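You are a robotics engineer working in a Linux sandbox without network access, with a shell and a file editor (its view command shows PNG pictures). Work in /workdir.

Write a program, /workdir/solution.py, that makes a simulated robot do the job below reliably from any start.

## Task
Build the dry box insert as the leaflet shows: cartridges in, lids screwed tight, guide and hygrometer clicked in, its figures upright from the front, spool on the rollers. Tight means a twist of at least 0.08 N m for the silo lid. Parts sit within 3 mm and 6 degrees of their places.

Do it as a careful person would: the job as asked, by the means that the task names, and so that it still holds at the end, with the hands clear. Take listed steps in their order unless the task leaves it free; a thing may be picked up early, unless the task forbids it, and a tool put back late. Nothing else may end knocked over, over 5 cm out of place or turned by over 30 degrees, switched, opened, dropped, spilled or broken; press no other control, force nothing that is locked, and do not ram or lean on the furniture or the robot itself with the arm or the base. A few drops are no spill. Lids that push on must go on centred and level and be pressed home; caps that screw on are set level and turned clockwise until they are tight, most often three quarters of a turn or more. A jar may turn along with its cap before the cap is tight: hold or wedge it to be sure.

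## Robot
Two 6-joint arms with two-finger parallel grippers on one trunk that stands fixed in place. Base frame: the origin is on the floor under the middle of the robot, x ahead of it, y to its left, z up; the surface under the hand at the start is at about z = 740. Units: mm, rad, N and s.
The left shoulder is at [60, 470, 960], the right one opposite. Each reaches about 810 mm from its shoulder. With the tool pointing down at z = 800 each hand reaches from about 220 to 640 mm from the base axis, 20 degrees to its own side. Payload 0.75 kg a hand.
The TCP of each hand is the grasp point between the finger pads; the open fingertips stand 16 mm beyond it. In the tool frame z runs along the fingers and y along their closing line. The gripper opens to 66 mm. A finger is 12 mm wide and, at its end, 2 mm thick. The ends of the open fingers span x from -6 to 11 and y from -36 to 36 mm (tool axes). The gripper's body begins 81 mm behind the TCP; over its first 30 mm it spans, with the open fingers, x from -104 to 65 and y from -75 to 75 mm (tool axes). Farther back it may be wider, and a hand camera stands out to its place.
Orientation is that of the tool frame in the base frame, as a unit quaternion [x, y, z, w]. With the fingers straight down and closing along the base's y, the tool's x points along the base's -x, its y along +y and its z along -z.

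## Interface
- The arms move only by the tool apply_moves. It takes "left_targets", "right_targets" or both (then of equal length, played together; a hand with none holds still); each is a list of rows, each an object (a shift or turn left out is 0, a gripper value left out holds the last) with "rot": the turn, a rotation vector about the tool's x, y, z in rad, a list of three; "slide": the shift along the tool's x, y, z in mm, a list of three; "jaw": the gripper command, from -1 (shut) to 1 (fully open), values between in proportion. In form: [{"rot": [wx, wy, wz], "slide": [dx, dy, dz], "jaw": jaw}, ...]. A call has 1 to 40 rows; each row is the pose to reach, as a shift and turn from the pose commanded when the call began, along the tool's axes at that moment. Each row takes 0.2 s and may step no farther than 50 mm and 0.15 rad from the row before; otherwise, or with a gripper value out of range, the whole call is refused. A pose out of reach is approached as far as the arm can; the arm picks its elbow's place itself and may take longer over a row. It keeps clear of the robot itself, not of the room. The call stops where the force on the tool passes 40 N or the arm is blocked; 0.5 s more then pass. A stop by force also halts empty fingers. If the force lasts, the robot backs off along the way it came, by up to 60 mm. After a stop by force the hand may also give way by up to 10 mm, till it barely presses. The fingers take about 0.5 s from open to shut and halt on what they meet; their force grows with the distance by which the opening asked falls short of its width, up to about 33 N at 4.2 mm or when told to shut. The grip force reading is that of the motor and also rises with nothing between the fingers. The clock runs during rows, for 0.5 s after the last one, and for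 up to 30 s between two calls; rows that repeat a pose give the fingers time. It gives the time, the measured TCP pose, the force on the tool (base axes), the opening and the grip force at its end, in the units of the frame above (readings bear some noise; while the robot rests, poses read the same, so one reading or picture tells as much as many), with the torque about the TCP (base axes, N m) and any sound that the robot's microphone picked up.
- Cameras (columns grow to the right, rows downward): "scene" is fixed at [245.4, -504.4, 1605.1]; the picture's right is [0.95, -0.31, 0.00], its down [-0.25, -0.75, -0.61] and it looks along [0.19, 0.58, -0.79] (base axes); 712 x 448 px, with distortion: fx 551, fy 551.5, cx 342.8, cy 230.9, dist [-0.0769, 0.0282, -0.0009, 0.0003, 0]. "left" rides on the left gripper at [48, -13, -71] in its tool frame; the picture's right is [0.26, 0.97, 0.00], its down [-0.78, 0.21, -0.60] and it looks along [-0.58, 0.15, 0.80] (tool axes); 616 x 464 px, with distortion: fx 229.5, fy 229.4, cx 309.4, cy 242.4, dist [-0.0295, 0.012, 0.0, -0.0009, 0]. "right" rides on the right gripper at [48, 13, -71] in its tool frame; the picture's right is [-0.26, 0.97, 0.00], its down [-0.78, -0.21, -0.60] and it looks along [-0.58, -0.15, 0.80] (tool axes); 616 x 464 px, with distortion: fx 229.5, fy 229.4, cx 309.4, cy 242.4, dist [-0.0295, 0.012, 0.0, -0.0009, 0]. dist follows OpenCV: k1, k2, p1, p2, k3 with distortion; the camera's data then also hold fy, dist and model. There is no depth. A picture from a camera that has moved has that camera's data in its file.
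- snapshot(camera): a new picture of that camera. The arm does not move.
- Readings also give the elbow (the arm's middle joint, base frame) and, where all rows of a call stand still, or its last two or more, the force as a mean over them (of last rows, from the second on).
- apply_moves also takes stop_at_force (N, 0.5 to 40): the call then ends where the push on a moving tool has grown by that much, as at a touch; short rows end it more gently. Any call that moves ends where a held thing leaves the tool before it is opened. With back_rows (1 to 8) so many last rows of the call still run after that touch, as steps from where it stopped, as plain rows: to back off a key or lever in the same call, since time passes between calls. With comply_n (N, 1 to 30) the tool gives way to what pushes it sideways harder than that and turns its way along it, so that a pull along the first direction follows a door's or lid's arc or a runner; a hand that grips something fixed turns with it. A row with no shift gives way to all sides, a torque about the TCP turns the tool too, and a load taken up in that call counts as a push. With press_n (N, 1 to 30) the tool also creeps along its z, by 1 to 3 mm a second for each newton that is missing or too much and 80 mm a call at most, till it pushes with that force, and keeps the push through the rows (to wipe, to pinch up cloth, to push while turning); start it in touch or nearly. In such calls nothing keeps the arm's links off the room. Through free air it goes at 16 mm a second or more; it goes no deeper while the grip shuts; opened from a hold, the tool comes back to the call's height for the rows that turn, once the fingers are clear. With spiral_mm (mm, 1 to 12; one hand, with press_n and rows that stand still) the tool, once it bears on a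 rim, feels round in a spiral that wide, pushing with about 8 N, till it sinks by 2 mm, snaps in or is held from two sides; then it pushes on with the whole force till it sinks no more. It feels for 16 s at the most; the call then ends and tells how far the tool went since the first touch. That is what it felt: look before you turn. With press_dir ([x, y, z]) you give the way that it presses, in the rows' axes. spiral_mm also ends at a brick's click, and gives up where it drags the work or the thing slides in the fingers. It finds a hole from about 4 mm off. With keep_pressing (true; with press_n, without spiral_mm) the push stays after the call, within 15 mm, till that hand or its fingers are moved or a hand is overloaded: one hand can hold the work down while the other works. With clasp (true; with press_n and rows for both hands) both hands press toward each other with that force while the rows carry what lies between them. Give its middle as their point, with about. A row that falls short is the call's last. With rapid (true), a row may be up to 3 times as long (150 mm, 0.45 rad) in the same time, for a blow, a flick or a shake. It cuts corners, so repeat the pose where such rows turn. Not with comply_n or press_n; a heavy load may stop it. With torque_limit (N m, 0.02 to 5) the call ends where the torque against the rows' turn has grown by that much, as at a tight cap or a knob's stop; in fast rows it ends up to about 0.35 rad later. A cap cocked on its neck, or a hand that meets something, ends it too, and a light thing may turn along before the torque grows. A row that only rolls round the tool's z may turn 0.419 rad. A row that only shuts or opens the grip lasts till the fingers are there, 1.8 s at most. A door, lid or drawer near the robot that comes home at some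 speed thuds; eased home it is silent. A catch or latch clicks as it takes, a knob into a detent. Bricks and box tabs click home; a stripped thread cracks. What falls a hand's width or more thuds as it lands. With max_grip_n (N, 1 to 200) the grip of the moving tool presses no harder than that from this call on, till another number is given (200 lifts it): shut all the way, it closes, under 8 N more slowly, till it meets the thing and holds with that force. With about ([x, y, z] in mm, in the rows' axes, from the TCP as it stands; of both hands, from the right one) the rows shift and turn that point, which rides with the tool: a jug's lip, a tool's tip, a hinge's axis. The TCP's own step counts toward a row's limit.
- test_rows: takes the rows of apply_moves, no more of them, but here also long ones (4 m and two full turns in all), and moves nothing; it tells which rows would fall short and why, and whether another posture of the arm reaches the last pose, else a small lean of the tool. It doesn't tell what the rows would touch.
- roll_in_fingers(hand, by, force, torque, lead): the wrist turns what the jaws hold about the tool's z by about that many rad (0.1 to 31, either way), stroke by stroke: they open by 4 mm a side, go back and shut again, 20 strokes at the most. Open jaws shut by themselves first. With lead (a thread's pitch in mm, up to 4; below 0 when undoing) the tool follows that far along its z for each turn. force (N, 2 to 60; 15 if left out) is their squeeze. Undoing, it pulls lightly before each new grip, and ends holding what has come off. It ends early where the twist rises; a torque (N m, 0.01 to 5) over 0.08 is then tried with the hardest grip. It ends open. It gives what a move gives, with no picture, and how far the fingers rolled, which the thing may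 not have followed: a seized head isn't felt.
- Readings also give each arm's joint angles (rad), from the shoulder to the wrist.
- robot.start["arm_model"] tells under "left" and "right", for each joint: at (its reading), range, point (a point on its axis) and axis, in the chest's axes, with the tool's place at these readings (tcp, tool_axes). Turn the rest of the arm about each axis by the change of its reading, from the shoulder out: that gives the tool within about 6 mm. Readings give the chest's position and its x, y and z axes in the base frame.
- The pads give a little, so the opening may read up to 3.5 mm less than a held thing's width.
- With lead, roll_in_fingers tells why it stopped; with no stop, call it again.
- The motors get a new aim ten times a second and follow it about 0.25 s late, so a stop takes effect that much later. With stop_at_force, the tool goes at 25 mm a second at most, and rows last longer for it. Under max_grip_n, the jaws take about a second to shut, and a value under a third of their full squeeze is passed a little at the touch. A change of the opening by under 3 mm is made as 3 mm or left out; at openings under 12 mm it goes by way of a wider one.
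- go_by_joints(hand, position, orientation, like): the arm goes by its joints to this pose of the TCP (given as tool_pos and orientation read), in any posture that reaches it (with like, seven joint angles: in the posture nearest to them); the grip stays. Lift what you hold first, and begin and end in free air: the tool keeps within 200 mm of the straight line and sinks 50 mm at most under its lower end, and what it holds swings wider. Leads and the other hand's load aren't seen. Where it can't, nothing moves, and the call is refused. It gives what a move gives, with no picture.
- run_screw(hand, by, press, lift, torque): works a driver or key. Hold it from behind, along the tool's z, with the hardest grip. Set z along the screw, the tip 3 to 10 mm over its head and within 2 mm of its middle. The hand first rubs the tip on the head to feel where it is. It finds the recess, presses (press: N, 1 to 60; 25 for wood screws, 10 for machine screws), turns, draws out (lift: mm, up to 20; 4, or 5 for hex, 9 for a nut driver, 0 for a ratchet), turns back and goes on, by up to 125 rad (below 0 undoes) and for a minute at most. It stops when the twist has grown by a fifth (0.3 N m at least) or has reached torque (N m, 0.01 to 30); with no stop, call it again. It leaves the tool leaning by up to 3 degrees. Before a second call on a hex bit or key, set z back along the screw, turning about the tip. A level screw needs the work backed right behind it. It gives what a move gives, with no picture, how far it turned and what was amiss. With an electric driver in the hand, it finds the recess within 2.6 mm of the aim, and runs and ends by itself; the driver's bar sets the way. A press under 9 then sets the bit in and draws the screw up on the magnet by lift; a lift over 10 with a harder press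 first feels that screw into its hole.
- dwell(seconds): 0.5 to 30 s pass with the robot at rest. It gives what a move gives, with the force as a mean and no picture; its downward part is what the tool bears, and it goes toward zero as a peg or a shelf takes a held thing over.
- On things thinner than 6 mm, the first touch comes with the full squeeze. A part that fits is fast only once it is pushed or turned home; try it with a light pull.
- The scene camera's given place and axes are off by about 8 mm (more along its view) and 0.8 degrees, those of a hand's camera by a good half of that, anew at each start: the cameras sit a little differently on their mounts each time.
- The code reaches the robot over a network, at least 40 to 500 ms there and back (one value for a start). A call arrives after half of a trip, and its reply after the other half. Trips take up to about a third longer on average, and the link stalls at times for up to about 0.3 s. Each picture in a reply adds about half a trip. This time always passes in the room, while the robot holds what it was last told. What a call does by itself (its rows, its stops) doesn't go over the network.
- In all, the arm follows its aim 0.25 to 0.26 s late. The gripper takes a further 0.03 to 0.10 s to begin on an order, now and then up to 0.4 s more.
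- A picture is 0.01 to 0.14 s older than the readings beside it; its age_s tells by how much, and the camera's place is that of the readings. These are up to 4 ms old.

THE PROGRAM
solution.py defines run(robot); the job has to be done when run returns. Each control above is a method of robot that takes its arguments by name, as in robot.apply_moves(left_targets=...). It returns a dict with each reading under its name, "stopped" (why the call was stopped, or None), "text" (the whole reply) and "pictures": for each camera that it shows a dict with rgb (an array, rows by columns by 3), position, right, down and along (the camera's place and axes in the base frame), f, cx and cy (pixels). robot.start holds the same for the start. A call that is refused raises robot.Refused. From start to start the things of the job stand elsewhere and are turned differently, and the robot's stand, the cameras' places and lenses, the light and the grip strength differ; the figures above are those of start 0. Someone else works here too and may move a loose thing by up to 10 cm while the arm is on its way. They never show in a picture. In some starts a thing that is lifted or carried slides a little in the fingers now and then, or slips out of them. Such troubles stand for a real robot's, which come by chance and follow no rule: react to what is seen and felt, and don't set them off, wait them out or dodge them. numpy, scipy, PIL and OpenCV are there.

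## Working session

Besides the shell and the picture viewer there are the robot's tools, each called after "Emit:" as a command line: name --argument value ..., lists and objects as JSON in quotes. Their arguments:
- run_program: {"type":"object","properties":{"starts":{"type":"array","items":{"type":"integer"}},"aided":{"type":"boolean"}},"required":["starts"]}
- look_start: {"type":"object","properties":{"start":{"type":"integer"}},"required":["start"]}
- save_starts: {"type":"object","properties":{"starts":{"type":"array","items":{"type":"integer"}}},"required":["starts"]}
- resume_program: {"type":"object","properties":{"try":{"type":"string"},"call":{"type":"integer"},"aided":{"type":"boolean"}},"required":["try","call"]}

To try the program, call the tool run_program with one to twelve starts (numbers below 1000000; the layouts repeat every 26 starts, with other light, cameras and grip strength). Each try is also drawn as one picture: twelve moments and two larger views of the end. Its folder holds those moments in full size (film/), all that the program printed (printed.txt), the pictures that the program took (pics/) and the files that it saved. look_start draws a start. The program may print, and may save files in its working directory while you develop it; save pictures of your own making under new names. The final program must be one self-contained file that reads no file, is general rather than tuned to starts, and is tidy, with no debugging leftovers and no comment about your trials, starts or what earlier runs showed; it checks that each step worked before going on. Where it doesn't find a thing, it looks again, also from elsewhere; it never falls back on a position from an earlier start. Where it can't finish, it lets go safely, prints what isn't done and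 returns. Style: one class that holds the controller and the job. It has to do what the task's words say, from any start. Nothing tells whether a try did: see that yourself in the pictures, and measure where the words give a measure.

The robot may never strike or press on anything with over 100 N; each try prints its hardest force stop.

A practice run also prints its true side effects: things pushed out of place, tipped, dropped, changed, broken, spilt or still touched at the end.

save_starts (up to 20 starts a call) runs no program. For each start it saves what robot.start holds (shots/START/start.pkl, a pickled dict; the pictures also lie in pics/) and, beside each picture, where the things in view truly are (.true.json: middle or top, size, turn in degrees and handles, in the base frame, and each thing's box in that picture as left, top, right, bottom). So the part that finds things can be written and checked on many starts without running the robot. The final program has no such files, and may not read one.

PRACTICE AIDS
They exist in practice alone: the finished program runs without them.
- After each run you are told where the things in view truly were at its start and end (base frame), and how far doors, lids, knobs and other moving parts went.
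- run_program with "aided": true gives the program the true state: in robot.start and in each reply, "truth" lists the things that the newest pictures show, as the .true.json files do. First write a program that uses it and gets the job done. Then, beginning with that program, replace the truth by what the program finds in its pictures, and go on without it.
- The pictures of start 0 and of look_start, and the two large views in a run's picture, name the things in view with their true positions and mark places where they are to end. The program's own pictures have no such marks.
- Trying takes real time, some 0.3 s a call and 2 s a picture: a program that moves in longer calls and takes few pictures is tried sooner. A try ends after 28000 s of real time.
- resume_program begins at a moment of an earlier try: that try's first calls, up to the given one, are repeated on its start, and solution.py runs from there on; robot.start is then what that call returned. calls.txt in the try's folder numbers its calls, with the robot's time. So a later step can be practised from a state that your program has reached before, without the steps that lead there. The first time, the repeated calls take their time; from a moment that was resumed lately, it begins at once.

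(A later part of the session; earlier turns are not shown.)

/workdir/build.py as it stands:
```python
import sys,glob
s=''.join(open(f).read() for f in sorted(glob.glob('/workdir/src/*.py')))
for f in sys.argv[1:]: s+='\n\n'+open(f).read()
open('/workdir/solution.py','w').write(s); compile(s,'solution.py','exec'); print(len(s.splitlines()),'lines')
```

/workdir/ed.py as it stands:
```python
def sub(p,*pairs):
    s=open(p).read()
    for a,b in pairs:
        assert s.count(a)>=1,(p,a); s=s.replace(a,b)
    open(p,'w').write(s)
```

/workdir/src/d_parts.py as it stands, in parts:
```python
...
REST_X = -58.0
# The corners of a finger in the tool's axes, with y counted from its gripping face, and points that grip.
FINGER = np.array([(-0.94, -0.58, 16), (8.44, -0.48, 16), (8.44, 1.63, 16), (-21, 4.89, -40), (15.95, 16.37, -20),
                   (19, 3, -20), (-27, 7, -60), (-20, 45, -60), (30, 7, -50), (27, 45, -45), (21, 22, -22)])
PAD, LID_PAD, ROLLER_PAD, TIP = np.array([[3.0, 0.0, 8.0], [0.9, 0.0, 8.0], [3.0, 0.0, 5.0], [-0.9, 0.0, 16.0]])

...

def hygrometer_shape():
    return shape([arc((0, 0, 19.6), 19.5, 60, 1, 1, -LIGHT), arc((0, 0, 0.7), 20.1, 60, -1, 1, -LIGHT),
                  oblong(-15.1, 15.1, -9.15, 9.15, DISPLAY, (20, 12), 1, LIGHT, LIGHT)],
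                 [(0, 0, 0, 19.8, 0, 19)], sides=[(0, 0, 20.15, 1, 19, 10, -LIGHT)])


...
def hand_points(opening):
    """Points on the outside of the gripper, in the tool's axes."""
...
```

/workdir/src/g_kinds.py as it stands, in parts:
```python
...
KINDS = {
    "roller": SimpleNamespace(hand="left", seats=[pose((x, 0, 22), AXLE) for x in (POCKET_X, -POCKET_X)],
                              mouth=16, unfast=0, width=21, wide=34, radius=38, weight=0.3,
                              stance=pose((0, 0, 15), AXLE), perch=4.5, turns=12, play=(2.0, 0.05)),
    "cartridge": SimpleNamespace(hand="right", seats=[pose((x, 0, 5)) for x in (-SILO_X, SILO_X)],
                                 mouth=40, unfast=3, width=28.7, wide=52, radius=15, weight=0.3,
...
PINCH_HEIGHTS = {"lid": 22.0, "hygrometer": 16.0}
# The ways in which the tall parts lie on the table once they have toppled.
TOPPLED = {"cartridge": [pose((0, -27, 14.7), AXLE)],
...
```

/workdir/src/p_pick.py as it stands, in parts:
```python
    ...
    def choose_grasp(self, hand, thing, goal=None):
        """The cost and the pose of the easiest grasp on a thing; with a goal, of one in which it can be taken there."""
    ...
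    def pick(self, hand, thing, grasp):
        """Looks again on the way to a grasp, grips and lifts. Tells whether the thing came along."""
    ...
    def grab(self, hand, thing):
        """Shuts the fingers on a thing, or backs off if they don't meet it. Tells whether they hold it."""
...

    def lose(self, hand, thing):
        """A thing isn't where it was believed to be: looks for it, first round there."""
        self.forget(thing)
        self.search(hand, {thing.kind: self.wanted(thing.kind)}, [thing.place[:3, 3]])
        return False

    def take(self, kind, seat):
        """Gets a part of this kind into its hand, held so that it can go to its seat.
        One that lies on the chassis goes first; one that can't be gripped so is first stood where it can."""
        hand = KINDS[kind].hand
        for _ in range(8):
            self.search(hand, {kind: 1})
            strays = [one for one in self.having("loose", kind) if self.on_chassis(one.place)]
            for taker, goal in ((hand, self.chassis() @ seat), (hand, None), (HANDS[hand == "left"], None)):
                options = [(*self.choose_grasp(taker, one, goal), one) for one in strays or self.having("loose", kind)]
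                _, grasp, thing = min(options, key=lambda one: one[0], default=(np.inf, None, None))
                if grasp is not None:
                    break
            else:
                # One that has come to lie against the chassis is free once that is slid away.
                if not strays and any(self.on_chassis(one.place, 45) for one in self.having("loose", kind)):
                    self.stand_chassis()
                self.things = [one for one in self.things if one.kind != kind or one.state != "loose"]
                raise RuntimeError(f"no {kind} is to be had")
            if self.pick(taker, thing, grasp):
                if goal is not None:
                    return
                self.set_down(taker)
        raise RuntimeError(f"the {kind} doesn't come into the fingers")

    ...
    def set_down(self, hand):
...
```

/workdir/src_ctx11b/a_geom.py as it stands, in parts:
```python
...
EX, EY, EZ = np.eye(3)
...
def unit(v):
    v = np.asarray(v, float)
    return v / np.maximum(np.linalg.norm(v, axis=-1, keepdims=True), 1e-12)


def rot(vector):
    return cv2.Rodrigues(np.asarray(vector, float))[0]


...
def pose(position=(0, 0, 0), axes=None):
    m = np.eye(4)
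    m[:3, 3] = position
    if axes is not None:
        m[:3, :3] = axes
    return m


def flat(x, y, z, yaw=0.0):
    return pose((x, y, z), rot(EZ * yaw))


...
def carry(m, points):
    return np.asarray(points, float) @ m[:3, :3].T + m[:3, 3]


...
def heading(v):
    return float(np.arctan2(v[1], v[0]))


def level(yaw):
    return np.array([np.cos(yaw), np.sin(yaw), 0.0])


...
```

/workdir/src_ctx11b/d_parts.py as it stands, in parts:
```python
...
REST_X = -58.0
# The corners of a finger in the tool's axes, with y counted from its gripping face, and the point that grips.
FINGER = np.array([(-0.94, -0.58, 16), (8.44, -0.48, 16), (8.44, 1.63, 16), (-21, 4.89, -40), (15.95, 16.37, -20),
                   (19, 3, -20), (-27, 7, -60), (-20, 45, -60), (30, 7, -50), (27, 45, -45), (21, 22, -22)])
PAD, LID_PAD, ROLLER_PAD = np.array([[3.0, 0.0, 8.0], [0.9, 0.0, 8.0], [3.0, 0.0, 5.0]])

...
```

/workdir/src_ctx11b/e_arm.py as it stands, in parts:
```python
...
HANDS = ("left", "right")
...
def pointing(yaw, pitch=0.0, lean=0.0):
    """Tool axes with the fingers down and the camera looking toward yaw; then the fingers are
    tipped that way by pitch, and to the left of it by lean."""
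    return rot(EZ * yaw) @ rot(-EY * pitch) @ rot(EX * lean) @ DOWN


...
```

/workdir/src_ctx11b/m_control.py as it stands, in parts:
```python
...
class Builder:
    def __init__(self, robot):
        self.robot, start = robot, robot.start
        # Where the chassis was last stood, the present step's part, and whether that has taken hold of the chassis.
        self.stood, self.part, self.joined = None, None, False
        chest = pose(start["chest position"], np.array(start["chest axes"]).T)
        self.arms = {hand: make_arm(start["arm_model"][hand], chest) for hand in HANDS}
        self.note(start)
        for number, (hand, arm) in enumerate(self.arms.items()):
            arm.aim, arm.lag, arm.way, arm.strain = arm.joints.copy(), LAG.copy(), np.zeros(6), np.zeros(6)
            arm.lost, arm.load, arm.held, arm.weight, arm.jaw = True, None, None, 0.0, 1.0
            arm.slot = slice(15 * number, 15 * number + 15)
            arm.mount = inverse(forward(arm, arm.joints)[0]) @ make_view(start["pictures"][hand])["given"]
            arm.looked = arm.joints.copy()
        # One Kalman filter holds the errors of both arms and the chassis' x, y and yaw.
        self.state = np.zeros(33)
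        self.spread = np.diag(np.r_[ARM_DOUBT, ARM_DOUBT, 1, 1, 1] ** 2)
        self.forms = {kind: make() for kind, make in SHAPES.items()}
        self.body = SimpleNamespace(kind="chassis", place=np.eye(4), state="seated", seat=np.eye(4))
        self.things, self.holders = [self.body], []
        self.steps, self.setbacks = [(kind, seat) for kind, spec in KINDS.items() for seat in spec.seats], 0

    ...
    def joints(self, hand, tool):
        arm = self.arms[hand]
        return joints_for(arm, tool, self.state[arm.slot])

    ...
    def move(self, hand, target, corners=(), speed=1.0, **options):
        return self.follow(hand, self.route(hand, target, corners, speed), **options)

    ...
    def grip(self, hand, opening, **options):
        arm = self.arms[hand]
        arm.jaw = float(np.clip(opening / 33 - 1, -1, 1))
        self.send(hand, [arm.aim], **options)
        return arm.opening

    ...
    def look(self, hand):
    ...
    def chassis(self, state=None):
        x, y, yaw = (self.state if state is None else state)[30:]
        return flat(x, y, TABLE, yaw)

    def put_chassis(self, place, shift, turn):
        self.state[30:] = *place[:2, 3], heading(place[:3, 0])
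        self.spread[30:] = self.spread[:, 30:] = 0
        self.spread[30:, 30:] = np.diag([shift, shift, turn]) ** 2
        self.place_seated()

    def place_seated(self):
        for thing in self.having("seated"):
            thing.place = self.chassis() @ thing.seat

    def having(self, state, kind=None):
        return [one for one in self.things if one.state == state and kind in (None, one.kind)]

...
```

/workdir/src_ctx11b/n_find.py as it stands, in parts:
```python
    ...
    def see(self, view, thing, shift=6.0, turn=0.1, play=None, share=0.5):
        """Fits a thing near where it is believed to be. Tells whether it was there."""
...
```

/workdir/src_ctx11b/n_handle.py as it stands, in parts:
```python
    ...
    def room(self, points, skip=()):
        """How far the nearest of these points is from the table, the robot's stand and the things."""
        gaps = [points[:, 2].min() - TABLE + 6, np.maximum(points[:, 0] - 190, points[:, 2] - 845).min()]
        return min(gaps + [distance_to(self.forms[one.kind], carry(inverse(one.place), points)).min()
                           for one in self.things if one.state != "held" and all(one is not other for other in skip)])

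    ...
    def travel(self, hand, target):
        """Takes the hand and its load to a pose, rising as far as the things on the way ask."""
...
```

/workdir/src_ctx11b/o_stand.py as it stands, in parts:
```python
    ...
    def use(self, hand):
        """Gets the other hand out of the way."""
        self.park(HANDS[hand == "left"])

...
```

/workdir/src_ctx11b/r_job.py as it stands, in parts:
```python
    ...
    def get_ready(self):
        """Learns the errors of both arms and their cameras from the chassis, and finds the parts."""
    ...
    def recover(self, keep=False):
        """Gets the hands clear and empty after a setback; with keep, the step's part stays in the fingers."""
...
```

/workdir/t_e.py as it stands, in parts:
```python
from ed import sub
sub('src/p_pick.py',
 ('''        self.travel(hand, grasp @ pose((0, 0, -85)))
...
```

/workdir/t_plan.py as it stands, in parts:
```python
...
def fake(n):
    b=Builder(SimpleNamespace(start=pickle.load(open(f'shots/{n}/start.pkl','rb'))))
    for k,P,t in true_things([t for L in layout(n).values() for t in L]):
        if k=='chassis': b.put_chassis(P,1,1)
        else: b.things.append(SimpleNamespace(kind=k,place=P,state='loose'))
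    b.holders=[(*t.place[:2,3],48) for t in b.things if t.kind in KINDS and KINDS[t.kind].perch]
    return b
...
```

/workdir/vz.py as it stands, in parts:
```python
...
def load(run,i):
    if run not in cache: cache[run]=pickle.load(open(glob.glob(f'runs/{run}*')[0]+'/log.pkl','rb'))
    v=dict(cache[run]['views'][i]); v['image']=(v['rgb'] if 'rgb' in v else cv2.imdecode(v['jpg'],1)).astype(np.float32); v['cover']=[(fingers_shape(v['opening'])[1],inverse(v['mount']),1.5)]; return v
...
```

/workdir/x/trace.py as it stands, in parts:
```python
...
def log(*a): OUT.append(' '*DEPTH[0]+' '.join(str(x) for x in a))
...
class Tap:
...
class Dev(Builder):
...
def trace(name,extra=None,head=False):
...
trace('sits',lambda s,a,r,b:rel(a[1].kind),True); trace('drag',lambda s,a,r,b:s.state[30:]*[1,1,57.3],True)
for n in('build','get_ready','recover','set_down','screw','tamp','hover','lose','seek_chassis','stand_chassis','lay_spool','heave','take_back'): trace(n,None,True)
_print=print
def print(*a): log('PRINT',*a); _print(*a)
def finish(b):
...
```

```bash
cd /workdir && cp src_ctx11b/*.py src/ && python3 - <<'E'
from ed import sub
sub('src/d_parts.py',
('''PAD, LID_PAD, ROLLER_PAD = np.array([[3.0, 0.0, 8.0], [0.9, 0.0, 8.0], [3.0, 0.0, 5.0]])''','''PAD, LID_PAD, ROLLER_PAD, TIP = np.array([[3.0, 0.0, 8.0], [0.9, 0.0, 8.0], [3.0, 0.0, 5.0], [-0.9, 0.0, 16.0]])'''),
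('''and the point that grips.''','''and points that grip.'''))
sub('src/g_kinds.py',
('''# The ways in which the tall parts''','''# At the end of an arm's reach: the heights at which the low parts are pinched; the hand's pitches (degrees),
# each with how far the tips stay short of the part's middle.
PINCH_HEIGHTS = {"lid": 22.0, "hygrometer": 16.0}
PINCHES = ((45, -1), (48, -1), (51, 0), (53, 0), (55, 0), (55, 2), (56, 4))
# The ways in which the tall parts'''))
sub('src/p_pick.py',
('''    def lose(self, hand, thing):''','''    def pinch(self, hand, thing):
        """The tool pose, if there is one, at which the very tips of the fingers get to a low part far out."""
        arm = self.arms[hand]
        outward = heading(thing.place[:3, 3] - arm.points[1])
        for pitch, short in PINCHES if thing.kind in PINCH_HEIGHTS else ():
            point = carry(thing.place, EZ * PINCH_HEIGHTS[thing.kind]) - short * level(outward)
            tool = pose(point, pointing(outward, np.radians(pitch))) @ pose(-TIP)
            if (0.003 < arm.limits[1, 1] - self.joints(hand, tool)[1] < 0.15
                    and self.room(carry(tool, hand_points(66)), [thing]) > 0):
                return tool
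        return None

    def fetch(self, hand, thing):
        """Stands a part nearer that is too far out for a proper grasp. The hand comes and goes
        steeper than it pinches, so that its wrist stays bent."""
        far, near = (pose((0, 0, -back), rot(EY * back / 400)) for back in (85, 30))
        self.use(hand)
        self.travel(hand, self.pinch(hand, thing) @ far)
        self.grip(hand, KINDS[thing.kind].wide)
        for step in (near, pose()):
            if not self.see(self.look(hand), thing) or self.pinch(hand, thing) is None:
                return self.lose(hand, thing)
            self.move(hand, self.pinch(hand, thing) @ step, speed=0.5)
        if not self.grab(hand, thing):
            return self.lose(hand, thing)
        self.move(hand, self.tool(hand) @ far, speed=0.4)
        return self.set_down(hand)

    def lose(self, hand, thing):'''),
('''            else:
                # One that has come to lie against''','''            else:
                far = [one for one in self.having("loose", kind) if self.pinch(hand, one) is not None]
                if far:
                    self.fetch(hand, far[0])
                    continue
                # One that has come to lie against'''))
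E
cat > t_far3.py <<'E'
from t_plan import *
b=fake(15); a=b.arms['right']
sh=a.points[0]; yaw=heading(np.array([735,-160])-sh[:2])
b.things=[t for t in b.things if t.kind in('chassis','hygrometer','lid')]; b.put_chassis(flat(370,-20,740,-0.6),1,1)
far, near = (pose((0, 0, -back), rot(EY * back / 400)) for back in (85, 30))
for kind in('hygrometer','lid'):
  t=b.having('loose',kind)[0]
  for r in range(712,770,3):
    t.place=flat(*(sh[:2]+r*level(yaw)[:2]),740); t0=time.time()
    g=b.pinch('right',t); n=b.choose_grasp('right',t)[1] is not None
    if g is None: print(kind,r,n,'-'); continue
    tip=carry(g,TIP); P=lambda g:np.degrees(np.arccos(-g[2,2]))
    print(kind,r,n,'p%.0f/%.0f short %.1f'%(P(g),P(g@far),(t.place[:3,3]-tip)@unit(g[:3,2]*(1,1,0))),'w',[round(float(b.joints('right',g@s)[4]),2) for s in(far,near,pose())],'s %.3f'%b.joints('right',g)[1])
  t.place=flat(400,-400,740)
E
python3 t_far3.py
```

```text
hygrometer 712 True p45/33 short -1.0 w [0.57, 0.39, 0.31] s 1.090
hygrometer 715 True p45/33 short -1.0 w [0.58, 0.4, 0.32] s 1.103
hygrometer 718 True p45/33 short -1.0 w [0.59, 0.41, 0.34] s 1.116
hygrometer 721 True p45/33 short -1.0 w [0.6, 0.43, 0.35] s 1.130
hygrometer 724 True p45/33 short -1.0 w [0.61, 0.44, 0.37] s 1.144
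hygrometer 727 False p45/33 short -1.0 w [0.62, 0.45, 0.38] s 1.160
hygrometer 730 False p45/33 short -1.0 w [0.63, 0.47, 0.4] s 1.176
hygrometer 733 False p45/33 short -1.0 w [0.64, 0.48, 0.42] s 1.193
hygrometer 736 False p45/33 short -1.0 w [0.66, 0.5, 0.44] s 1.211
hygrometer 739 False p48/36 short -1.0 w [0.55, 0.4, 0.35] s 1.201
hygrometer 742 False p51/39 short 0.0 w [0.44, 0.3, 0.25] s 1.193
hygrometer 745 False p51/39 short 0.0 w [0.45, 0.31, 0.27] s 1.209
hygrometer 748 False p53/41 short 0.0 w [0.38, 0.26, 0.22] s 1.214
hygrometer 751 False p55/43 short 2.0 w [0.31, 0.19, 0.16] s 1.211
hygrometer 754 False p56/44 short 4.0 w [0.28, 0.16, 0.13] s 1.213
hygrometer 757 False -
hygrometer 760 False -
hygrometer 763 False -
hygrometer 766 False -
hygrometer 769 False -
lid 712 True p45/33 short -1.0 w [0.58, 0.4, 0.32] s 1.077
lid 715 True p45/33 short -1.0 w [0.59, 0.41, 0.33] s 1.090
lid 718 True p45/33 short -1.0 w [0.6, 0.42, 0.35] s 1.103
lid 721 True p45/33 short -1.0 w [0.61, 0.43, 0.36] s 1.117
lid 724 True p45/33 short -1.0 w [0.62, 0.45, 0.38] s 1.131
lid 727 True p45/33 short -1.0 w [0.63, 0.46, 0.39] s 1.146
lid 730 False p45/33 short -1.0 w [0.64, 0.48, 0.41] s 1.162
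lid 733 False p45/33 short -1.0 w [0.66, 0.49, 0.43] s 1.179
lid 736 False p45/33 short -1.0 w [0.67, 0.51, 0.45] s 1.197
lid 739 False p45/33 short -1.0 w [0.68, 0.52, 0.47] s 1.217
lid 742 False p48/36 short -1.0 w [0.57, 0.42, 0.37] s 1.205
lid 745 False p51/39 short 0.0 w [0.46, 0.32, 0.28] s 1.195
lid 748 False p51/39 short 0.0 w [0.47, 0.34, 0.3] s 1.211
lid 751 False p53/41 short 0.0 w [0.41, 0.28, 0.25] s 1.216
lid 754 False p55/43 short 2.0 w [0.34, 0.22, 0.18] s 1.212
lid 757 False p56/44 short 4.0 w [0.3, 0.19, 0.16] s 1.214
lid 760 False -
lid 763 False -
lid 766 False -
lid 769 False -
```

```bash
cd /workdir && cat > x/far.py <<'E'
# experiment: shove a low part out to the end of the arm's reach, then fetch it back
def work(s):
    s.get_ready(); hand='right'; A=s.arms[hand]; sh=A.points[1]; rng=np.random.default_rng(int(abs(s.robot.start['left_tool_pos'][0])*100))
    s.use(hand); s.stood=s.chassis(); dead=set()
    for kind,r in (('lid',736),('lid',747),('lid',752),('hygrometer',729),('hygrometer',740),('hygrometer',745),('hygrometer',748),('hygrometer',751)):
      if kind in dead: continue
      try:
        far=lambda: max(s.having('loose',kind),key=lambda t:np.hypot(*(t.place[:2,3]-sh[:2])))
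        t=far(); rad=KINDS[kind].width/2
        others=[o for o in s.having('loose') if o is not t]
        def clear(y): return min(np.hypot(*(sh[:2]+q*level(y)[:2]-o.place[:2,3])) for o in others for q in range(500,760,20))
        yaw=max(np.arange(0.05,0.5,0.02),key=lambda y:min(clear(y),70)+rng.uniform(0,3))
        for _ in range(3):
            t=far() if _ else t
            if s.pick(hand,t,s.choose_grasp(hand,t)[1]): break
        s.free_spots=lambda h,th:[np.r_[sh[:2]+q*level(yaw)[:2],740] for q in range(565,500,-10)]
        s.set_down(hand); del s.free_spots
        r0=np.hypot(*(t.place[:2,3]-sh[:2])); tip=lambda q,z:pose(np.r_[sh[:2]+q*level(yaw)[:2],z],pointing(yaw,R(np.interp(q,[520,700,740],[15,40,50]))))@pose(-TIP)
        s.travel(hand,tip(r0-rad-15,810)); s.grip(hand,22); s.move(hand,tip(r0-rad-15,753),speed=0.5)
        s.move(hand,tip(r-np.sqrt(rad**2-11**2),753),speed=0.2,free=False); s.move(hand,s.tool(hand)@pose((0,0,-80),rot(EY*.2)),speed=0.5); s.grip(hand,66)
        t.place=flat(*(sh[:2]+r*level(yaw)[:2]),740); s.lose(hand,t)
        for tries in range(3):
            t=far(); g=s.pinch(hand,t); rr=np.hypot(*(t.place[:2,3]-sh[:2]))
            tr=max([np.hypot(*(P[:2,3]-sh[:2])) for k,P,u in TRUTH['now'] if k==kind],default=0)
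            if g is None: print('FAR',kind,'r %.0f true %.0f'%(rr,tr),'no pinch'); break
            log('FETCH',kind); ok=s.fetch(hand,t) is None; print('FAR',kind,'r %.0f true %.0f pitch %.0f'%(rr,tr,np.degrees(np.arccos(-g[2,2]))),ok)
            if ok: break
        if np.hypot(*(far().place[:2,3]-sh[:2]))>725: dead.add(kind)
      except (RuntimeError,ValueError,AttributeError,TypeError) as e: print('ERR',kind,r,e); s.recover()
Dev.work=work
trace('grab',lambda s,a,r,b:'open %.1f'%s.arms[a[0]].opening)
E
python3 build.py x/trace.py x/far.py
```

```text
2082 lines
```

Emit:
run_program --starts '[1068,1069,1070,1071]' --aided true

```text
start 1068: the program ran to its end; ended at 728 s after 363 calls; force stops 0; side effects: none; picture: runs/049_start1068/film.png
truly, at the start (base frame, mm): insert chassis middle [436.0, -102.0, 762.0], turned -96.0 degrees; spool roller middle [456.0, 213.0, 760.0], turned -33.0 degrees; spool roller middle [426.0, 167.0, 760.0], turned -33.0 degrees; desiccant cartridge middle [607.0, -178.0, 767.0], turned 163.0 degrees; desiccant cartridge middle [453.0, -361.0, 767.0], turned -25.0 degrees; sample spool middle [715.0, 94.0, 815.0], turned -102.0 degrees; silo lid middle [674.0, -225.0, 754.0], turned -124.0 degrees; silo lid middle [553.0, -416.0, 754.0], turned -48.0 degrees; hygrometer middle [680.0, -357.0, 750.0], turned -28.0 degrees; filament guide middle [484.0, 257.0, 785.0], turned -123.0 degrees; roller rest middle [452.0, 208.0, 750.0], turned -123.0 degrees
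truly, at the end (base frame, mm): insert chassis middle [351.0, -58.0, 762.0], turned -18.0 degrees; spool roller middle [456.0, 213.0, 760.0], turned -33.0 degrees; spool roller middle [426.0, 167.0, 760.0], turned -33.0 degrees; desiccant cartridge middle [607.0, -178.0, 767.0], turned 163.0 degrees; desiccant cartridge middle [453.0, -361.0, 767.0], turned -25.0 degrees; sample spool middle [715.0, 94.0, 815.0], turned -102.0 degrees; silo lid middle [582.0, -286.0, 754.0], turned -16.0 degrees; silo lid middle [552.0, -416.0, 754.0], turned -48.0 degrees; hygrometer middle [608.0, -511.0, 750.0], turned -150.0 degrees; filament guide middle [484.0, 257.0, 785.0], turned -123.0 degrees; roller rest middle [452.0, 208.0, 750.0], turned -123.0 degrees
FAR lid r 733 true 727 pitch 45 True
FAR lid r 745 true 739 pitch 51 True
FAR lid r 750 true 744 pitch 53 True
FAR hygrometer r 729 true 721 pitch 45 True
FAR hygrometer r 743 true 735 pitch 51 True
FAR hygrometer r 743 true 736 pitch 51 True
FAR hygrometer r 751 true 743 pitch 55 True
FAR hygrometer r 750 true 742 pitch 55 True

start 1069: the program ran to its end; ended at 723 s after 342 calls; force stops 0; side effects: none; picture: runs/049_start1069/film.png
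truly, at the start (base frame, mm): insert chassis middle [574.0, 6.0, 762.0], turned 169.0 degrees; spool roller middle [500.0, 255.0, 760.0], turned 37.0 degrees; spool roller middle [533.0, 211.0, 760.0], turned 37.0 degrees; desiccant cartridge middle [558.0, -142.0, 767.0], turned -92.0 degrees; desiccant cartridge middle [359.0, -201.0, 767.0], turned -112.0 degrees; sample spool middle [696.0, 248.0, 815.0], turned -69.0 degrees; silo lid middle [601.0, -218.0, 754.0], turned -27.0 degrees; silo lid middle [631.0, -335.0, 754.0], turned -129.0 degrees; hygrometer middle [686.0, -188.0, 750.0], turned -55.0 degrees; filament guide middle [468.0, 296.0, 785.0], turned -53.0 degrees; roller rest middle [503.0, 250.0, 750.0], turned -53.0 degrees; spool chock middle [696.0, 248.0, 752.0], turned -69.0 degrees
truly, at the end (base frame, mm): insert chassis middle [346.0, -28.0, 762.0], turned -33.0 degrees; spool roller middle [500.0, 255.0, 760.0], turned 37.0 degrees; spool roller middle [533.0, 211.0, 760.0], turned 37.0 degrees; desiccant cartridge middle [558.0, -142.0, 767.0], turned -92.0 degrees; desiccant cartridge middle [359.0, -201.0, 767.0], turned -112.0 degrees; sample spool middle [696.0, 248.0, 815.0], turned -69.0 degrees; silo lid middle [615.0, -438.0, 754.0], turned 120.0 degrees; silo lid middle [600.0, -334.0, 754.0], turned 164.0 degrees; hygrometer middle [556.0, -245.0, 750.0], turned 1.0 degrees; filament guide middle [468.0, 296.0, 785.0], turned -53.0 degrees; leaflet middle [866.0, 1.0, 873.0], turned -91.0 degrees; roller rest middle [503.0, 250.0, 750.0], turned -53.0 degrees
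FAR lid r 738 true 734 pitch 45 True
FAR lid r 748 true 742 pitch 51 True
FAR lid r 752 true 747 pitch 55 True
FAR hygrometer r 732 true 726 pitch 45 True
FAR hygrometer r 742 true 737 pitch 51 True
FAR hygrometer r 746 true 741 pitch 53 True
FAR hygrometer r 748 true 743 pitch 55 True
FAR hygrometer r 752 true 746 pitch 55 True

start 1070: the program ran to its end; ended at 689 s after 345 calls; force stops 0; side effects: none; picture: runs/049_start1070/film.png
truly, at the start (base frame, mm): insert chassis middle [445.0, 104.0, 762.0], turned -159.0 degrees; spool roller middle [376.0, 341.0, 760.0], turned 31.0 degrees; spool roller middle [405.0, 294.0, 760.0], turned 31.0 degrees; desiccant cartridge middle [582.0, -75.0, 767.0], turned 34.0 degrees; desiccant cartridge middle [468.0, -124.0, 767.0], turned -85.0 degrees; sample spool middle [710.0, 365.0, 815.0], turned -109.0 degrees; silo lid middle [564.0, -137.0, 754.0], turned -90.0 degrees; silo lid middle [467.0, -194.0, 754.0], turned -92.0 degrees; hygrometer middle [635.0, -202.0, 750.0], turned -20.0 degrees; filament guide middle [349.0, 386.0, 785.0], turned -59.0 degrees; roller rest middle [379.0, 336.0, 750.0], turned -59.0 degrees
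truly, at the end (base frame, mm): insert chassis middle [341.0, -5.0, 762.0], turned -44.0 degrees; spool roller middle [376.0, 341.0, 760.0], turned 31.0 degrees; spool roller middle [405.0, 294.0, 760.0], turned 31.0 degrees; desiccant cartridge middle [582.0, -75.0, 767.0], turned 34.0 degrees; desiccant cartridge middle [468.0, -124.0, 767.0], turned -85.0 degrees; sample spool middle [710.0, 365.0, 815.0], turned -109.0 degrees; silo lid middle [623.0, -406.0, 754.0], turned 74.0 degrees; silo lid middle [467.0, -194.0, 754.0], turned -92.0 degrees; hygrometer middle [596.0, -287.0, 750.0], turned 16.0 degrees; filament guide middle [349.0, 386.0, 785.0], turned -59.0 degrees; roller rest middle [379.0, 336.0, 750.0], turned -59.0 degrees; leaflet middle [838.0, -7.0, 873.0], turned -80.0 degrees
FAR lid r 736 true 742 pitch 45 True
FAR lid r 747 true 753 pitch 51 True
FAR lid r 750 true 757 pitch 53 True
FAR hygrometer r 731 true 734 pitch 45 True
FAR hygrometer r 740 true 745 pitch 48 True
FAR hygrometer r 747 true 751 pitch 51 True
FAR hygrometer r 750 true 754 pitch 55 True
FAR hygrometer r 752 true 757 pitch 55 True

start 1071: the program ran to its end; ended at 763 s after 345 calls; force stops 0; side effects: none; picture: runs/049_start1071/film.png
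truly, at the start (base frame, mm): insert chassis middle [466.0, -110.0, 762.0], turned 170.0 degrees; spool roller middle [439.0, 241.0, 760.0], turned -34.0 degrees; spool roller middle [409.0, 195.0, 760.0], turned -34.0 degrees; desiccant cartridge middle [490.0, -238.0, 767.0], turned -98.0 degrees; desiccant cartridge middle [490.0, -319.0, 767.0], turned -75.0 degrees; sample spool middle [610.0, 145.0, 815.0], turned -113.0 degrees; silo lid middle [581.0, -256.0, 754.0], turned -113.0 degrees; silo lid middle [667.0, -356.0, 754.0], turned -68.0 degrees; hygrometer middle [673.0, -259.0, 750.0], turned 163.0 degrees; filament guide middle [468.0, 284.0, 785.0], turned -124.0 degrees; roller rest middle [436.0, 236.0, 750.0], turned -124.0 degrees; spool chock middle [610.0, 145.0, 752.0], turned -113.0 degrees
truly, at the end (base frame, mm): insert chassis middle [355.0, -38.0, 762.0], turned -40.0 degrees; spool roller middle [439.0, 241.0, 760.0], turned -34.0 degrees; spool roller middle [409.0, 195.0, 760.0], turned -34.0 degrees; desiccant cartridge middle [490.0, -238.0, 767.0], turned -98.0 degrees; desiccant cartridge middle [490.0, -319.0, 767.0], turned -75.0 degrees; sample spool middle [610.0, 145.0, 815.0], turned -113.0 degrees; silo lid middle [581.0, -256.0, 754.0], turned -113.0 degrees; silo lid middle [622.0, -408.0, 754.0], turned 105.0 degrees; hygrometer middle [621.0, -512.0, 750.0], turned -77.0 degrees; filament guide middle [468.0, 284.0, 785.0], turned -124.0 degrees; roller rest middle [436.0, 236.0, 750.0], turned -124.0 degrees
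FAR lid r 738 true 737 pitch 45 True
FAR lid r 749 true 747 pitch 53 True
FAR lid r 754 true 753 pitch 55 True
FAR hygrometer r 731 true 730 pitch 45 True
FAR hygrometer r 743 true 741 pitch 51 True
FAR hygrometer r 748 true 747 pitch 55 True
FAR hygrometer r 751 true 750 pitch 55 True
FAR hygrometer r 754 true 754 pitch 56 True
```

```bash
cd /workdir && sed -i "s/'heave','take_back')/'heave','take_back','fetch')/" x/trace.py && python3 build.py && python3 t_lint.py && diff solution_047.py solution.py; python3 build.py x/trace.py
```

```text
1949 lines
unused def run
unused def __init__
361c361
< # The corners of a finger in the tool's axes, with y counted from its gripping face, and the point that grips.
---
> # The corners of a finger in the tool's axes, with y counted from its gripping face, and points that grip.
364c364
< PAD, LID_PAD, ROLLER_PAD = np.array([[3.0, 0.0, 8.0], [0.9, 0.0, 8.0], [3.0, 0.0, 5.0]])
---
> PAD, LID_PAD, ROLLER_PAD, TIP = np.array([[3.0, 0.0, 8.0], [0.9, 0.0, 8.0], [3.0, 0.0, 5.0], [-0.9, 0.0, 16.0]])
681a682,685
> # At the end of an arm's reach: the heights at which the low parts are pinched; the hand's pitches (degrees),
> # each with how far the tips stay short of the part's middle.
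> PINCH_HEIGHTS = {"lid": 22.0, "hygrometer": 16.0}
> PINCHES = ((45, -1), (48, -1), (51, 0), (53, 0), (55, 0), (55, 2), (56, 4))
1541a1546,1573
>     def pinch(self, hand, thing):
>         """The tool pose, if there is one, at which the very tips of the fingers get to a low part far out."""
>         arm = self.arms[hand]
>         outward = heading(thing.place[:3, 3] - arm.points[1])
>         for pitch, short in PINCHES if thing.kind in PINCH_HEIGHTS else ():
>             point = carry(thing.place, EZ * PINCH_HEIGHTS[thing.kind]) - short * level(outward)
>             tool = pose(point, pointing(outward, np.radians(pitch))) @ pose(-TIP)
>             if (0.003 < arm.limits[1, 1] - self.joints(hand, tool)[1] < 0.15
>                     and self.room(carry(tool, hand_points(66)), [thing]) > 0):
>                 return tool
>         return None
> 
>     def fetch(self, hand, thing):
>         """Stands a part nearer that is too far out for a proper grasp. The hand comes and goes
>         steeper than it pinches, so that its wrist stays bent."""
>         far, near = (pose((0, 0, -back), rot(EY * back / 400)) for back in (85, 30))
>         self.use(hand)
>         self.travel(hand, self.pinch(hand, thing) @ far)
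>         self.grip(hand, KINDS[thing.kind].wide)
>         for step in (near, pose()):
>             if not self.see(self.look(hand), thing) or self.pinch(hand, thing) is None:
>                 return self.lose(hand, thing)
>             self.move(hand, self.pinch(hand, thing) @ step, speed=0.5)
>         if not self.grab(hand, thing):
>             return self.lose(hand, thing)
>         self.move(hand, self.tool(hand) @ far, speed=0.4)
>         return self.set_down(hand)
> 
1560a1593,1596
>                 far = [one for one in self.having("loose", kind) if self.pinch(hand, one) is not None]
>                 if far:
>                     self.fetch(hand, far[0])
>                     continue
2049 lines
```

Emit:
run_program --starts '[5007,1072,1073,1074]' --aided true

```text
start 5007: the program ran to its end; ended at 712 s after 312 calls; force stops 0; side effects: none; picture: runs/050_start5007/film.png
truly, at the start (base frame, mm): insert chassis middle [536.0, -36.0, 762.0], turned 166.0 degrees; spool roller middle [400.0, 296.0, 760.0], turned 3.0 degrees; spool roller middle [409.0, 210.0, 757.0], turned 142.0 degrees; desiccant cartridge middle [435.0, -222.0, 767.0], turned -54.0 degrees; desiccant cartridge middle [494.0, -204.0, 767.0], turned 97.0 degrees; sample spool middle [617.0, 326.0, 815.0], turned -56.0 degrees; silo lid middle [580.0, -198.0, 754.0], turned -87.0 degrees; silo lid middle [553.0, -336.0, 754.0], turned -92.0 degrees; hygrometer middle [679.0, -243.0, 750.0], turned -89.0 degrees; filament guide middle [397.0, 348.0, 785.0], turned -87.0 degrees; roller rest middle [400.0, 291.0, 750.0], turned -87.0 degrees
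truly, at the end (base frame, mm): insert chassis middle [351.0, -36.0, 762.0], turned -34.0 degrees; filament guide middle [260.0, 58.0, 786.0], turned -33.0 degrees; roller rest middle [399.0, 292.0, 750.0], turned -87.0 degrees; spool chock middle [617.0, 325.0, 752.0], turned -56.0 degrees
The insert is built.

start 1072: the program ran to its end; ended at 641 s after 298 calls; force stops 0; side effects: none; picture: runs/050_start1072/film.png
truly, at the start (base frame, mm): insert chassis middle [488.0, 6.0, 762.0], turned -129.0 degrees; spool roller middle [556.0, 322.0, 760.0], turned 24.0 degrees; spool roller middle [579.0, 272.0, 760.0], turned 24.0 degrees; desiccant cartridge middle [450.0, -218.0, 767.0], turned -89.0 degrees; desiccant cartridge middle [506.0, -298.0, 767.0], turned -88.0 degrees; sample spool middle [717.0, 240.0, 815.0], turned -83.0 degrees; silo lid middle [533.0, -194.0, 754.0], turned -62.0 degrees; silo lid middle [583.0, -292.0, 754.0], turned -80.0 degrees; hygrometer middle [688.0, -233.0, 750.0], turned -79.0 degrees; filament guide middle [535.0, 370.0, 785.0], turned -66.0 degrees; roller rest middle [559.0, 317.0, 750.0], turned -66.0 degrees
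truly, at the end (base frame, mm): insert chassis middle [327.0, -32.0, 762.0], turned -42.0 degrees; spool roller middle [328.0, 2.0, 762.0], turned -132.0 degrees; spool roller middle [389.0, -52.0, 762.0], turned -132.0 degrees; sample spool middle [360.0, -24.0, 832.0], turned 138.0 degrees; silo lid middle [433.0, -91.0, 790.0], turned -165.0 degrees; silo lid middle [285.0, 42.0, 790.0], turned 59.0 degrees; hygrometer middle [314.0, -75.0, 755.0], turned -41.0 degrees; filament guide middle [250.0, 73.0, 786.0], turned -41.0 degrees; roller rest middle [556.0, 321.0, 750.0], turned -66.0 degrees
The insert is built.

start 1073: the program ran to its end; ended at 667 s after 332 calls; force stops 0; side effects: none; picture: runs/050_start1073/film.png
truly, at the start (base frame, mm): insert chassis middle [366.0, 13.0, 762.0], turned -30.0 degrees; spool roller middle [428.0, 308.0, 760.0], turned -2.0 degrees; spool roller middle [426.0, 253.0, 760.0], turned -2.0 degrees; desiccant cartridge middle [417.0, -193.0, 767.0], turned -106.0 degrees; desiccant cartridge middle [489.0, -229.0, 767.0], turned -76.0 degrees; sample spool middle [641.0, 314.0, 815.0], turned -98.0 degrees; silo lid middle [563.0, -184.0, 754.0], turned -64.0 degrees; silo lid middle [662.0, -282.0, 754.0], turned 139.0 degrees; hygrometer middle [623.0, -102.0, 750.0], turned 34.0 degrees; filament guide middle [429.0, 360.0, 785.0], turned -92.0 degrees; roller rest middle [427.0, 302.0, 750.0], turned -92.0 degrees; spool chock middle [641.0, 314.0, 752.0], turned -98.0 degrees
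truly, at the end (base frame, mm): insert chassis middle [343.0, -29.0, 762.0], turned -30.0 degrees; spool roller middle [338.0, 6.0, 762.0], turned -120.0 degrees; spool roller middle [408.0, -34.0, 762.0], turned -120.0 degrees; sample spool middle [373.0, -14.0, 832.0], turned 150.0 degrees; silo lid middle [287.0, 35.0, 790.0], turned 84.0 degrees; silo lid middle [459.0, -64.0, 790.0], turned 153.0 degrees; hygrometer middle [339.0, -73.0, 755.0], turned -29.0 degrees; filament guide middle [246.0, 58.0, 786.0], turned -30.0 degrees; roller rest middle [427.0, 305.0, 750.0], turned -91.0 degrees
The insert is built.

start 1074: the program ran to its end; ended at 667 s after 310 calls; force stops 0; side effects: none; picture: runs/050_start1074/film.png
truly, at the start (base frame, mm): insert chassis middle [535.0, -41.0, 762.0], turned 16.0 degrees; spool roller middle [376.0, 238.0, 760.0], turned -21.0 degrees; spool roller middle [357.0, 186.0, 760.0], turned -21.0 degrees; desiccant cartridge middle [462.0, -261.0, 767.0], turned -121.0 degrees; desiccant cartridge middle [402.0, -230.0, 767.0], turned -109.0 degrees; sample spool middle [605.0, 293.0, 815.0], turned -94.0 degrees; silo lid middle [581.0, -199.0, 754.0], turned -102.0 degrees; silo lid middle [593.0, -291.0, 754.0], turned -93.0 degrees; hygrometer middle [666.0, -243.0, 750.0], turned -63.0 degrees; filament guide middle [395.0, 287.0, 785.0], turned -111.0 degrees; roller rest middle [374.0, 232.0, 750.0], turned -111.0 degrees; spool chock middle [605.0, 293.0, 752.0], turned -94.0 degrees
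truly, at the end (base frame, mm): insert chassis middle [344.0, -35.0, 762.0], turned -36.0 degrees; spool roller middle [342.0, 0.0, 762.0], turned -126.0 degrees; spool roller middle [407.0, -47.0, 762.0], turned -126.0 degrees; sample spool middle [374.0, -24.0, 832.0], turned 144.0 degrees; silo lid middle [295.0, 35.0, 790.0], turned 55.0 degrees; hygrometer middle [334.0, -79.0, 755.0], turned -36.0 degrees; filament guide middle [257.0, 62.0, 786.0], turned -36.0 degrees; roller rest middle [374.0, 233.0, 750.0], turned -110.0 degrees; spool chock middle [603.0, 293.0, 752.0], turned -94.0 degrees
The insert is built.
```

```bash
cd /workdir && python3 ts2.py 050 20; grep -n -A26 "^BUILD hygrometer" runs/050_start5007/trace.txt | cut -c1-150
```

```text
== 050_start1072 r 1.2/1.1 0°  l 0.8/0.2  h 0.7 1°  g 0.5 1°  s 1.2 0° 
   roll see_load v24 -> False 0.42/53 [3.6 0. 5. ] tilt -88.7
== 050_start1073 r 0.9/1.2 0°  l 0.4/0.9  h 0.9 1°  g 0.2 0°  s 1.0 0° 
== 050_start1074 r 0.7/0.6 0°  l 0.2/0.9  h 0.9 0°  g 0.3 0°  s 0.9 0° 
== 050_start5007 r 0.7/0.9 0°  l 0.6/0.7  h 0.5 0°  g 0.5 1°  s 0.4 0° 
168:BUILD hygrometer [  0. -68.   5.]  #221 t544
169- PICK right hygrometer@[ 681. -242.  740.] [ 680. -243.  766.]  #221 t544
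170-  see v62 hygrometer@[ 681. -242.  740.] -> True 1.00/142 
171-  see v63 hygrometer@[ 680. -243.  741.] -> True 1.00/142 
172-  see v64 hygrometer@[ 679. -244.  741.] 2.00 0.03 -> True 1.00/142 
173- pick  -> True  open 39.4 pitch 30
174- HOVER right [  0. -68.   5.]  #231 t561
175-  see_load v65 -> True 0.87/109 [11.3 -0.4 22.4] tilt -29.9
176-  see_chassis v65 -> True 0.64/159 [ 0.   0.7 -0.2]
177-  see_load v66 -> True 0.80/100 [11.3 -0.4 22.4] tilt -29.8
178-  see_chassis v66 -> True 0.59/135 [-0.1  0.  -0.1]
179- lower right [  0. -68.   5.] 1 -> True  [1. 1. 5.] F[-5. -5. 10.]
180- lower right [  0. -68.   5.] 1 -> True  [-0.1 -0.7  1.4] F[-2. -3.  8.]
181- SITS right hygrometer@[340. -82. 746.] [  0. -68.   5.] 1  #240 t581
182-  see_chassis v67 -> True 0.69/226 [0.5 1.4 0. ]
183-  see v67 hygrometer@[342. -80. 746.] 3 0.10 (3 0.04) 0.58 -> True 0.80/98 [  0. -68.   7.]
184- sits  -> True   TRUE[ -0.5 -68.    6. ] y-0 t0
185- TAMP right hygrometer@[342. -80. 745.]  #241 t581
186-  SAID heard: snap
187-  press right 14 -> None  [ -2. -64.  43.] F[-3. -3. 16.]
188-  click right -> None  True F[-3. -3. 16.]
189- SITS right hygrometer@[342. -80. 745.] [  0. -68.   5.] 0  #247 t593
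190-  see_chassis v68 -> True 0.70/233 [-0.  -0.2  0.2]
191-  see v68 hygrometer@[342. -81. 745.] 3 0.10 (3 0.04) 0.42 -> True 0.77/102 [  0. -69.   7.]
192- sits  -> True   TRUE[ -0.5 -68.    5. ] y-0 t0
193-BUILD guide [-146.    0.    5.]  #248 t593
194- PICK left guide@[394. 351. 743.] [395. 347. 809.]  #248 t593
```

```bash
cd /workdir && cat > x/resume6.py <<'E'
# experiment: go on from a try whose first six steps are done
def run(robot):
    tap=Tap(robot); base=pickle.load(open('/workdir/shots/15/start.pkl','rb')); now=robot.dwell(seconds=0.5)
    pics={h:robot.snapshot(camera=h)['pictures'][h] for h in HANDS}
    tap.start={**base,**{k:v for k,v in now.items() if k!='pictures'},'pictures':pics}
    if 'arm_model' in robot.start: tap.start['arm_model']=robot.start['arm_model']
    b=Dev(tap)
    b.things+=[SimpleNamespace(kind=k,place=np.eye(4),state='seated',seat=seat) for k,seat in b.steps[:6]]; b.steps=b.steps[6:]; b.place_seated()
    try: b.work()
    except Exception: log(traceback.format_exc()); _print(traceback.format_exc()[-600:])
    finally: finish(b)
E
python3 - <<'E'
import pickle,base64,zlib
d=pickle.load(open('/workdir/shots/15/start.pkl','rb')); d={k:d[k] for k in('arm_model','chest position','chest axes')}
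s=open('/workdir/x/resume6.py').read().replace("pickle.load(open('/workdir/shots/15/start.pkl','rb'))",repr(d))
open('/workdir/x/resume6b.py','w').write(s); print(len(s), 'array' in repr(d))
E
python3 build.py x/trace.py x/resume6b.py; tail -2 runs/047_start5007/calls.txt
```

```text
2293 False
2062 lines
280 596.6 s apply_moves
281 599.8 s apply_moves
```

Emit:
resume_program --try "047_start5007" --call 281 --aided true

```text
start 5007: the program ran to its end; ended at 870 s after 145 calls; force stops 0; side effects: none; picture: runs/051_start5007/film.png
truly, at the start (base frame, mm): insert chassis middle [536.0, -36.0, 762.0], turned 166.0 degrees; spool roller middle [400.0, 296.0, 760.0], turned 3.0 degrees; spool roller middle [409.0, 210.0, 757.0], turned 142.0 degrees; desiccant cartridge middle [435.0, -222.0, 767.0], turned -54.0 degrees; desiccant cartridge middle [494.0, -204.0, 767.0], turned 97.0 degrees; sample spool middle [617.0, 326.0, 815.0], turned -56.0 degrees; silo lid middle [580.0, -198.0, 754.0], turned -87.0 degrees; silo lid middle [553.0, -336.0, 754.0], turned -92.0 degrees; hygrometer middle [679.0, -243.0, 750.0], turned -89.0 degrees; filament guide middle [397.0, 348.0, 785.0], turned -87.0 degrees; roller rest middle [400.0, 291.0, 750.0], turned -87.0 degrees
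truly, at the end (base frame, mm): insert chassis middle [345.0, -33.0, 762.0], turned -36.0 degrees; filament guide middle [258.0, 64.0, 786.0], turned -36.0 degrees; roller rest middle [399.0, 289.0, 750.0], turned -87.0 degrees; spool chock middle [618.0, 324.0, 752.0], turned -56.0 degrees
The insert is built.
```

```bash
cd /workdir && python3 ts2.py 051 20; grep -n -A22 "^BUILD hygrometer" runs/051_start5007/trace.txt | cut -c1-150
```

```text
== 051_start5007 r 0.7/0.9 0°  l 0.2/0.3  h 0.1 0°  g 0.3 0°  s 0.1 0° 
25:BUILD hygrometer [  0. -68.   5.]  #40 t679
26- FETCH right hygrometer@[ 739. -159.  740.]  #40 t679
27-  see v18 hygrometer@[ 739. -159.  740.] -> True 0.99/141 
28-  see v19 hygrometer@[ 735. -160.  743.] -> True 0.99/141 
29-  SET_DOWN right  #48 t693
30-   see_load v20 -> True 0.87/103 [ 8.8 -0.4 27. ] tilt -49.7
31- PICK right hygrometer@[ 577. -240.  740.] [ 579. -237.  766.]  #53 t708
32-  see v21 hygrometer@[ 577. -240.  740.] -> True 1.00/137 
33-  see v22 hygrometer@[ 579. -241.  742.] -> True 0.99/138 
34-  see v23 hygrometer@[ 578. -241.  742.] 2.00 0.03 -> True 0.99/138 
35- pick  -> True  open 39.2 pitch 0
36- HOVER right [  0. -68.   5.]  #62 t722
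37-  see_load v24 -> True 0.88/106 [ 4.  -0.4 26.4] tilt 0.2
38-  see_chassis v24 -> True 0.70/134 [ 0.  -0.1  0. ]
39-  see_load v25 -> True 0.92/110 [ 2.9 -0.5 27.4] tilt 2.1
40-  see_chassis v25 -> True 0.61/103 [-0.1 -0.2 -0. ]
41- lower right [  0. -68.   5.] 1 -> True  [0.8 0.  1.3] F[-6. -7.  2.]
42- lower right [  0. -68.   5.] 1 -> True  [1.1 0.5 0.2] F[3. 4. 9.]
43- SITS right hygrometer@[339. -79. 745.] [  0. -68.   5.] 1  #70 t738
44-  see_chassis v26 -> True 0.66/226 [ 0.3 -0.7 -0.1]
45-  see v26 hygrometer@[338. -80. 746.] 3 0.10 (3 0.04) 0.58 -> True 0.78/106 [ -0. -68.   7.]
46- sits  -> True   TRUE[  0.1 -67.9   6. ] y0 t0
47- TAMP right hygrometer@[338. -80. 745.]  #71 t738
```

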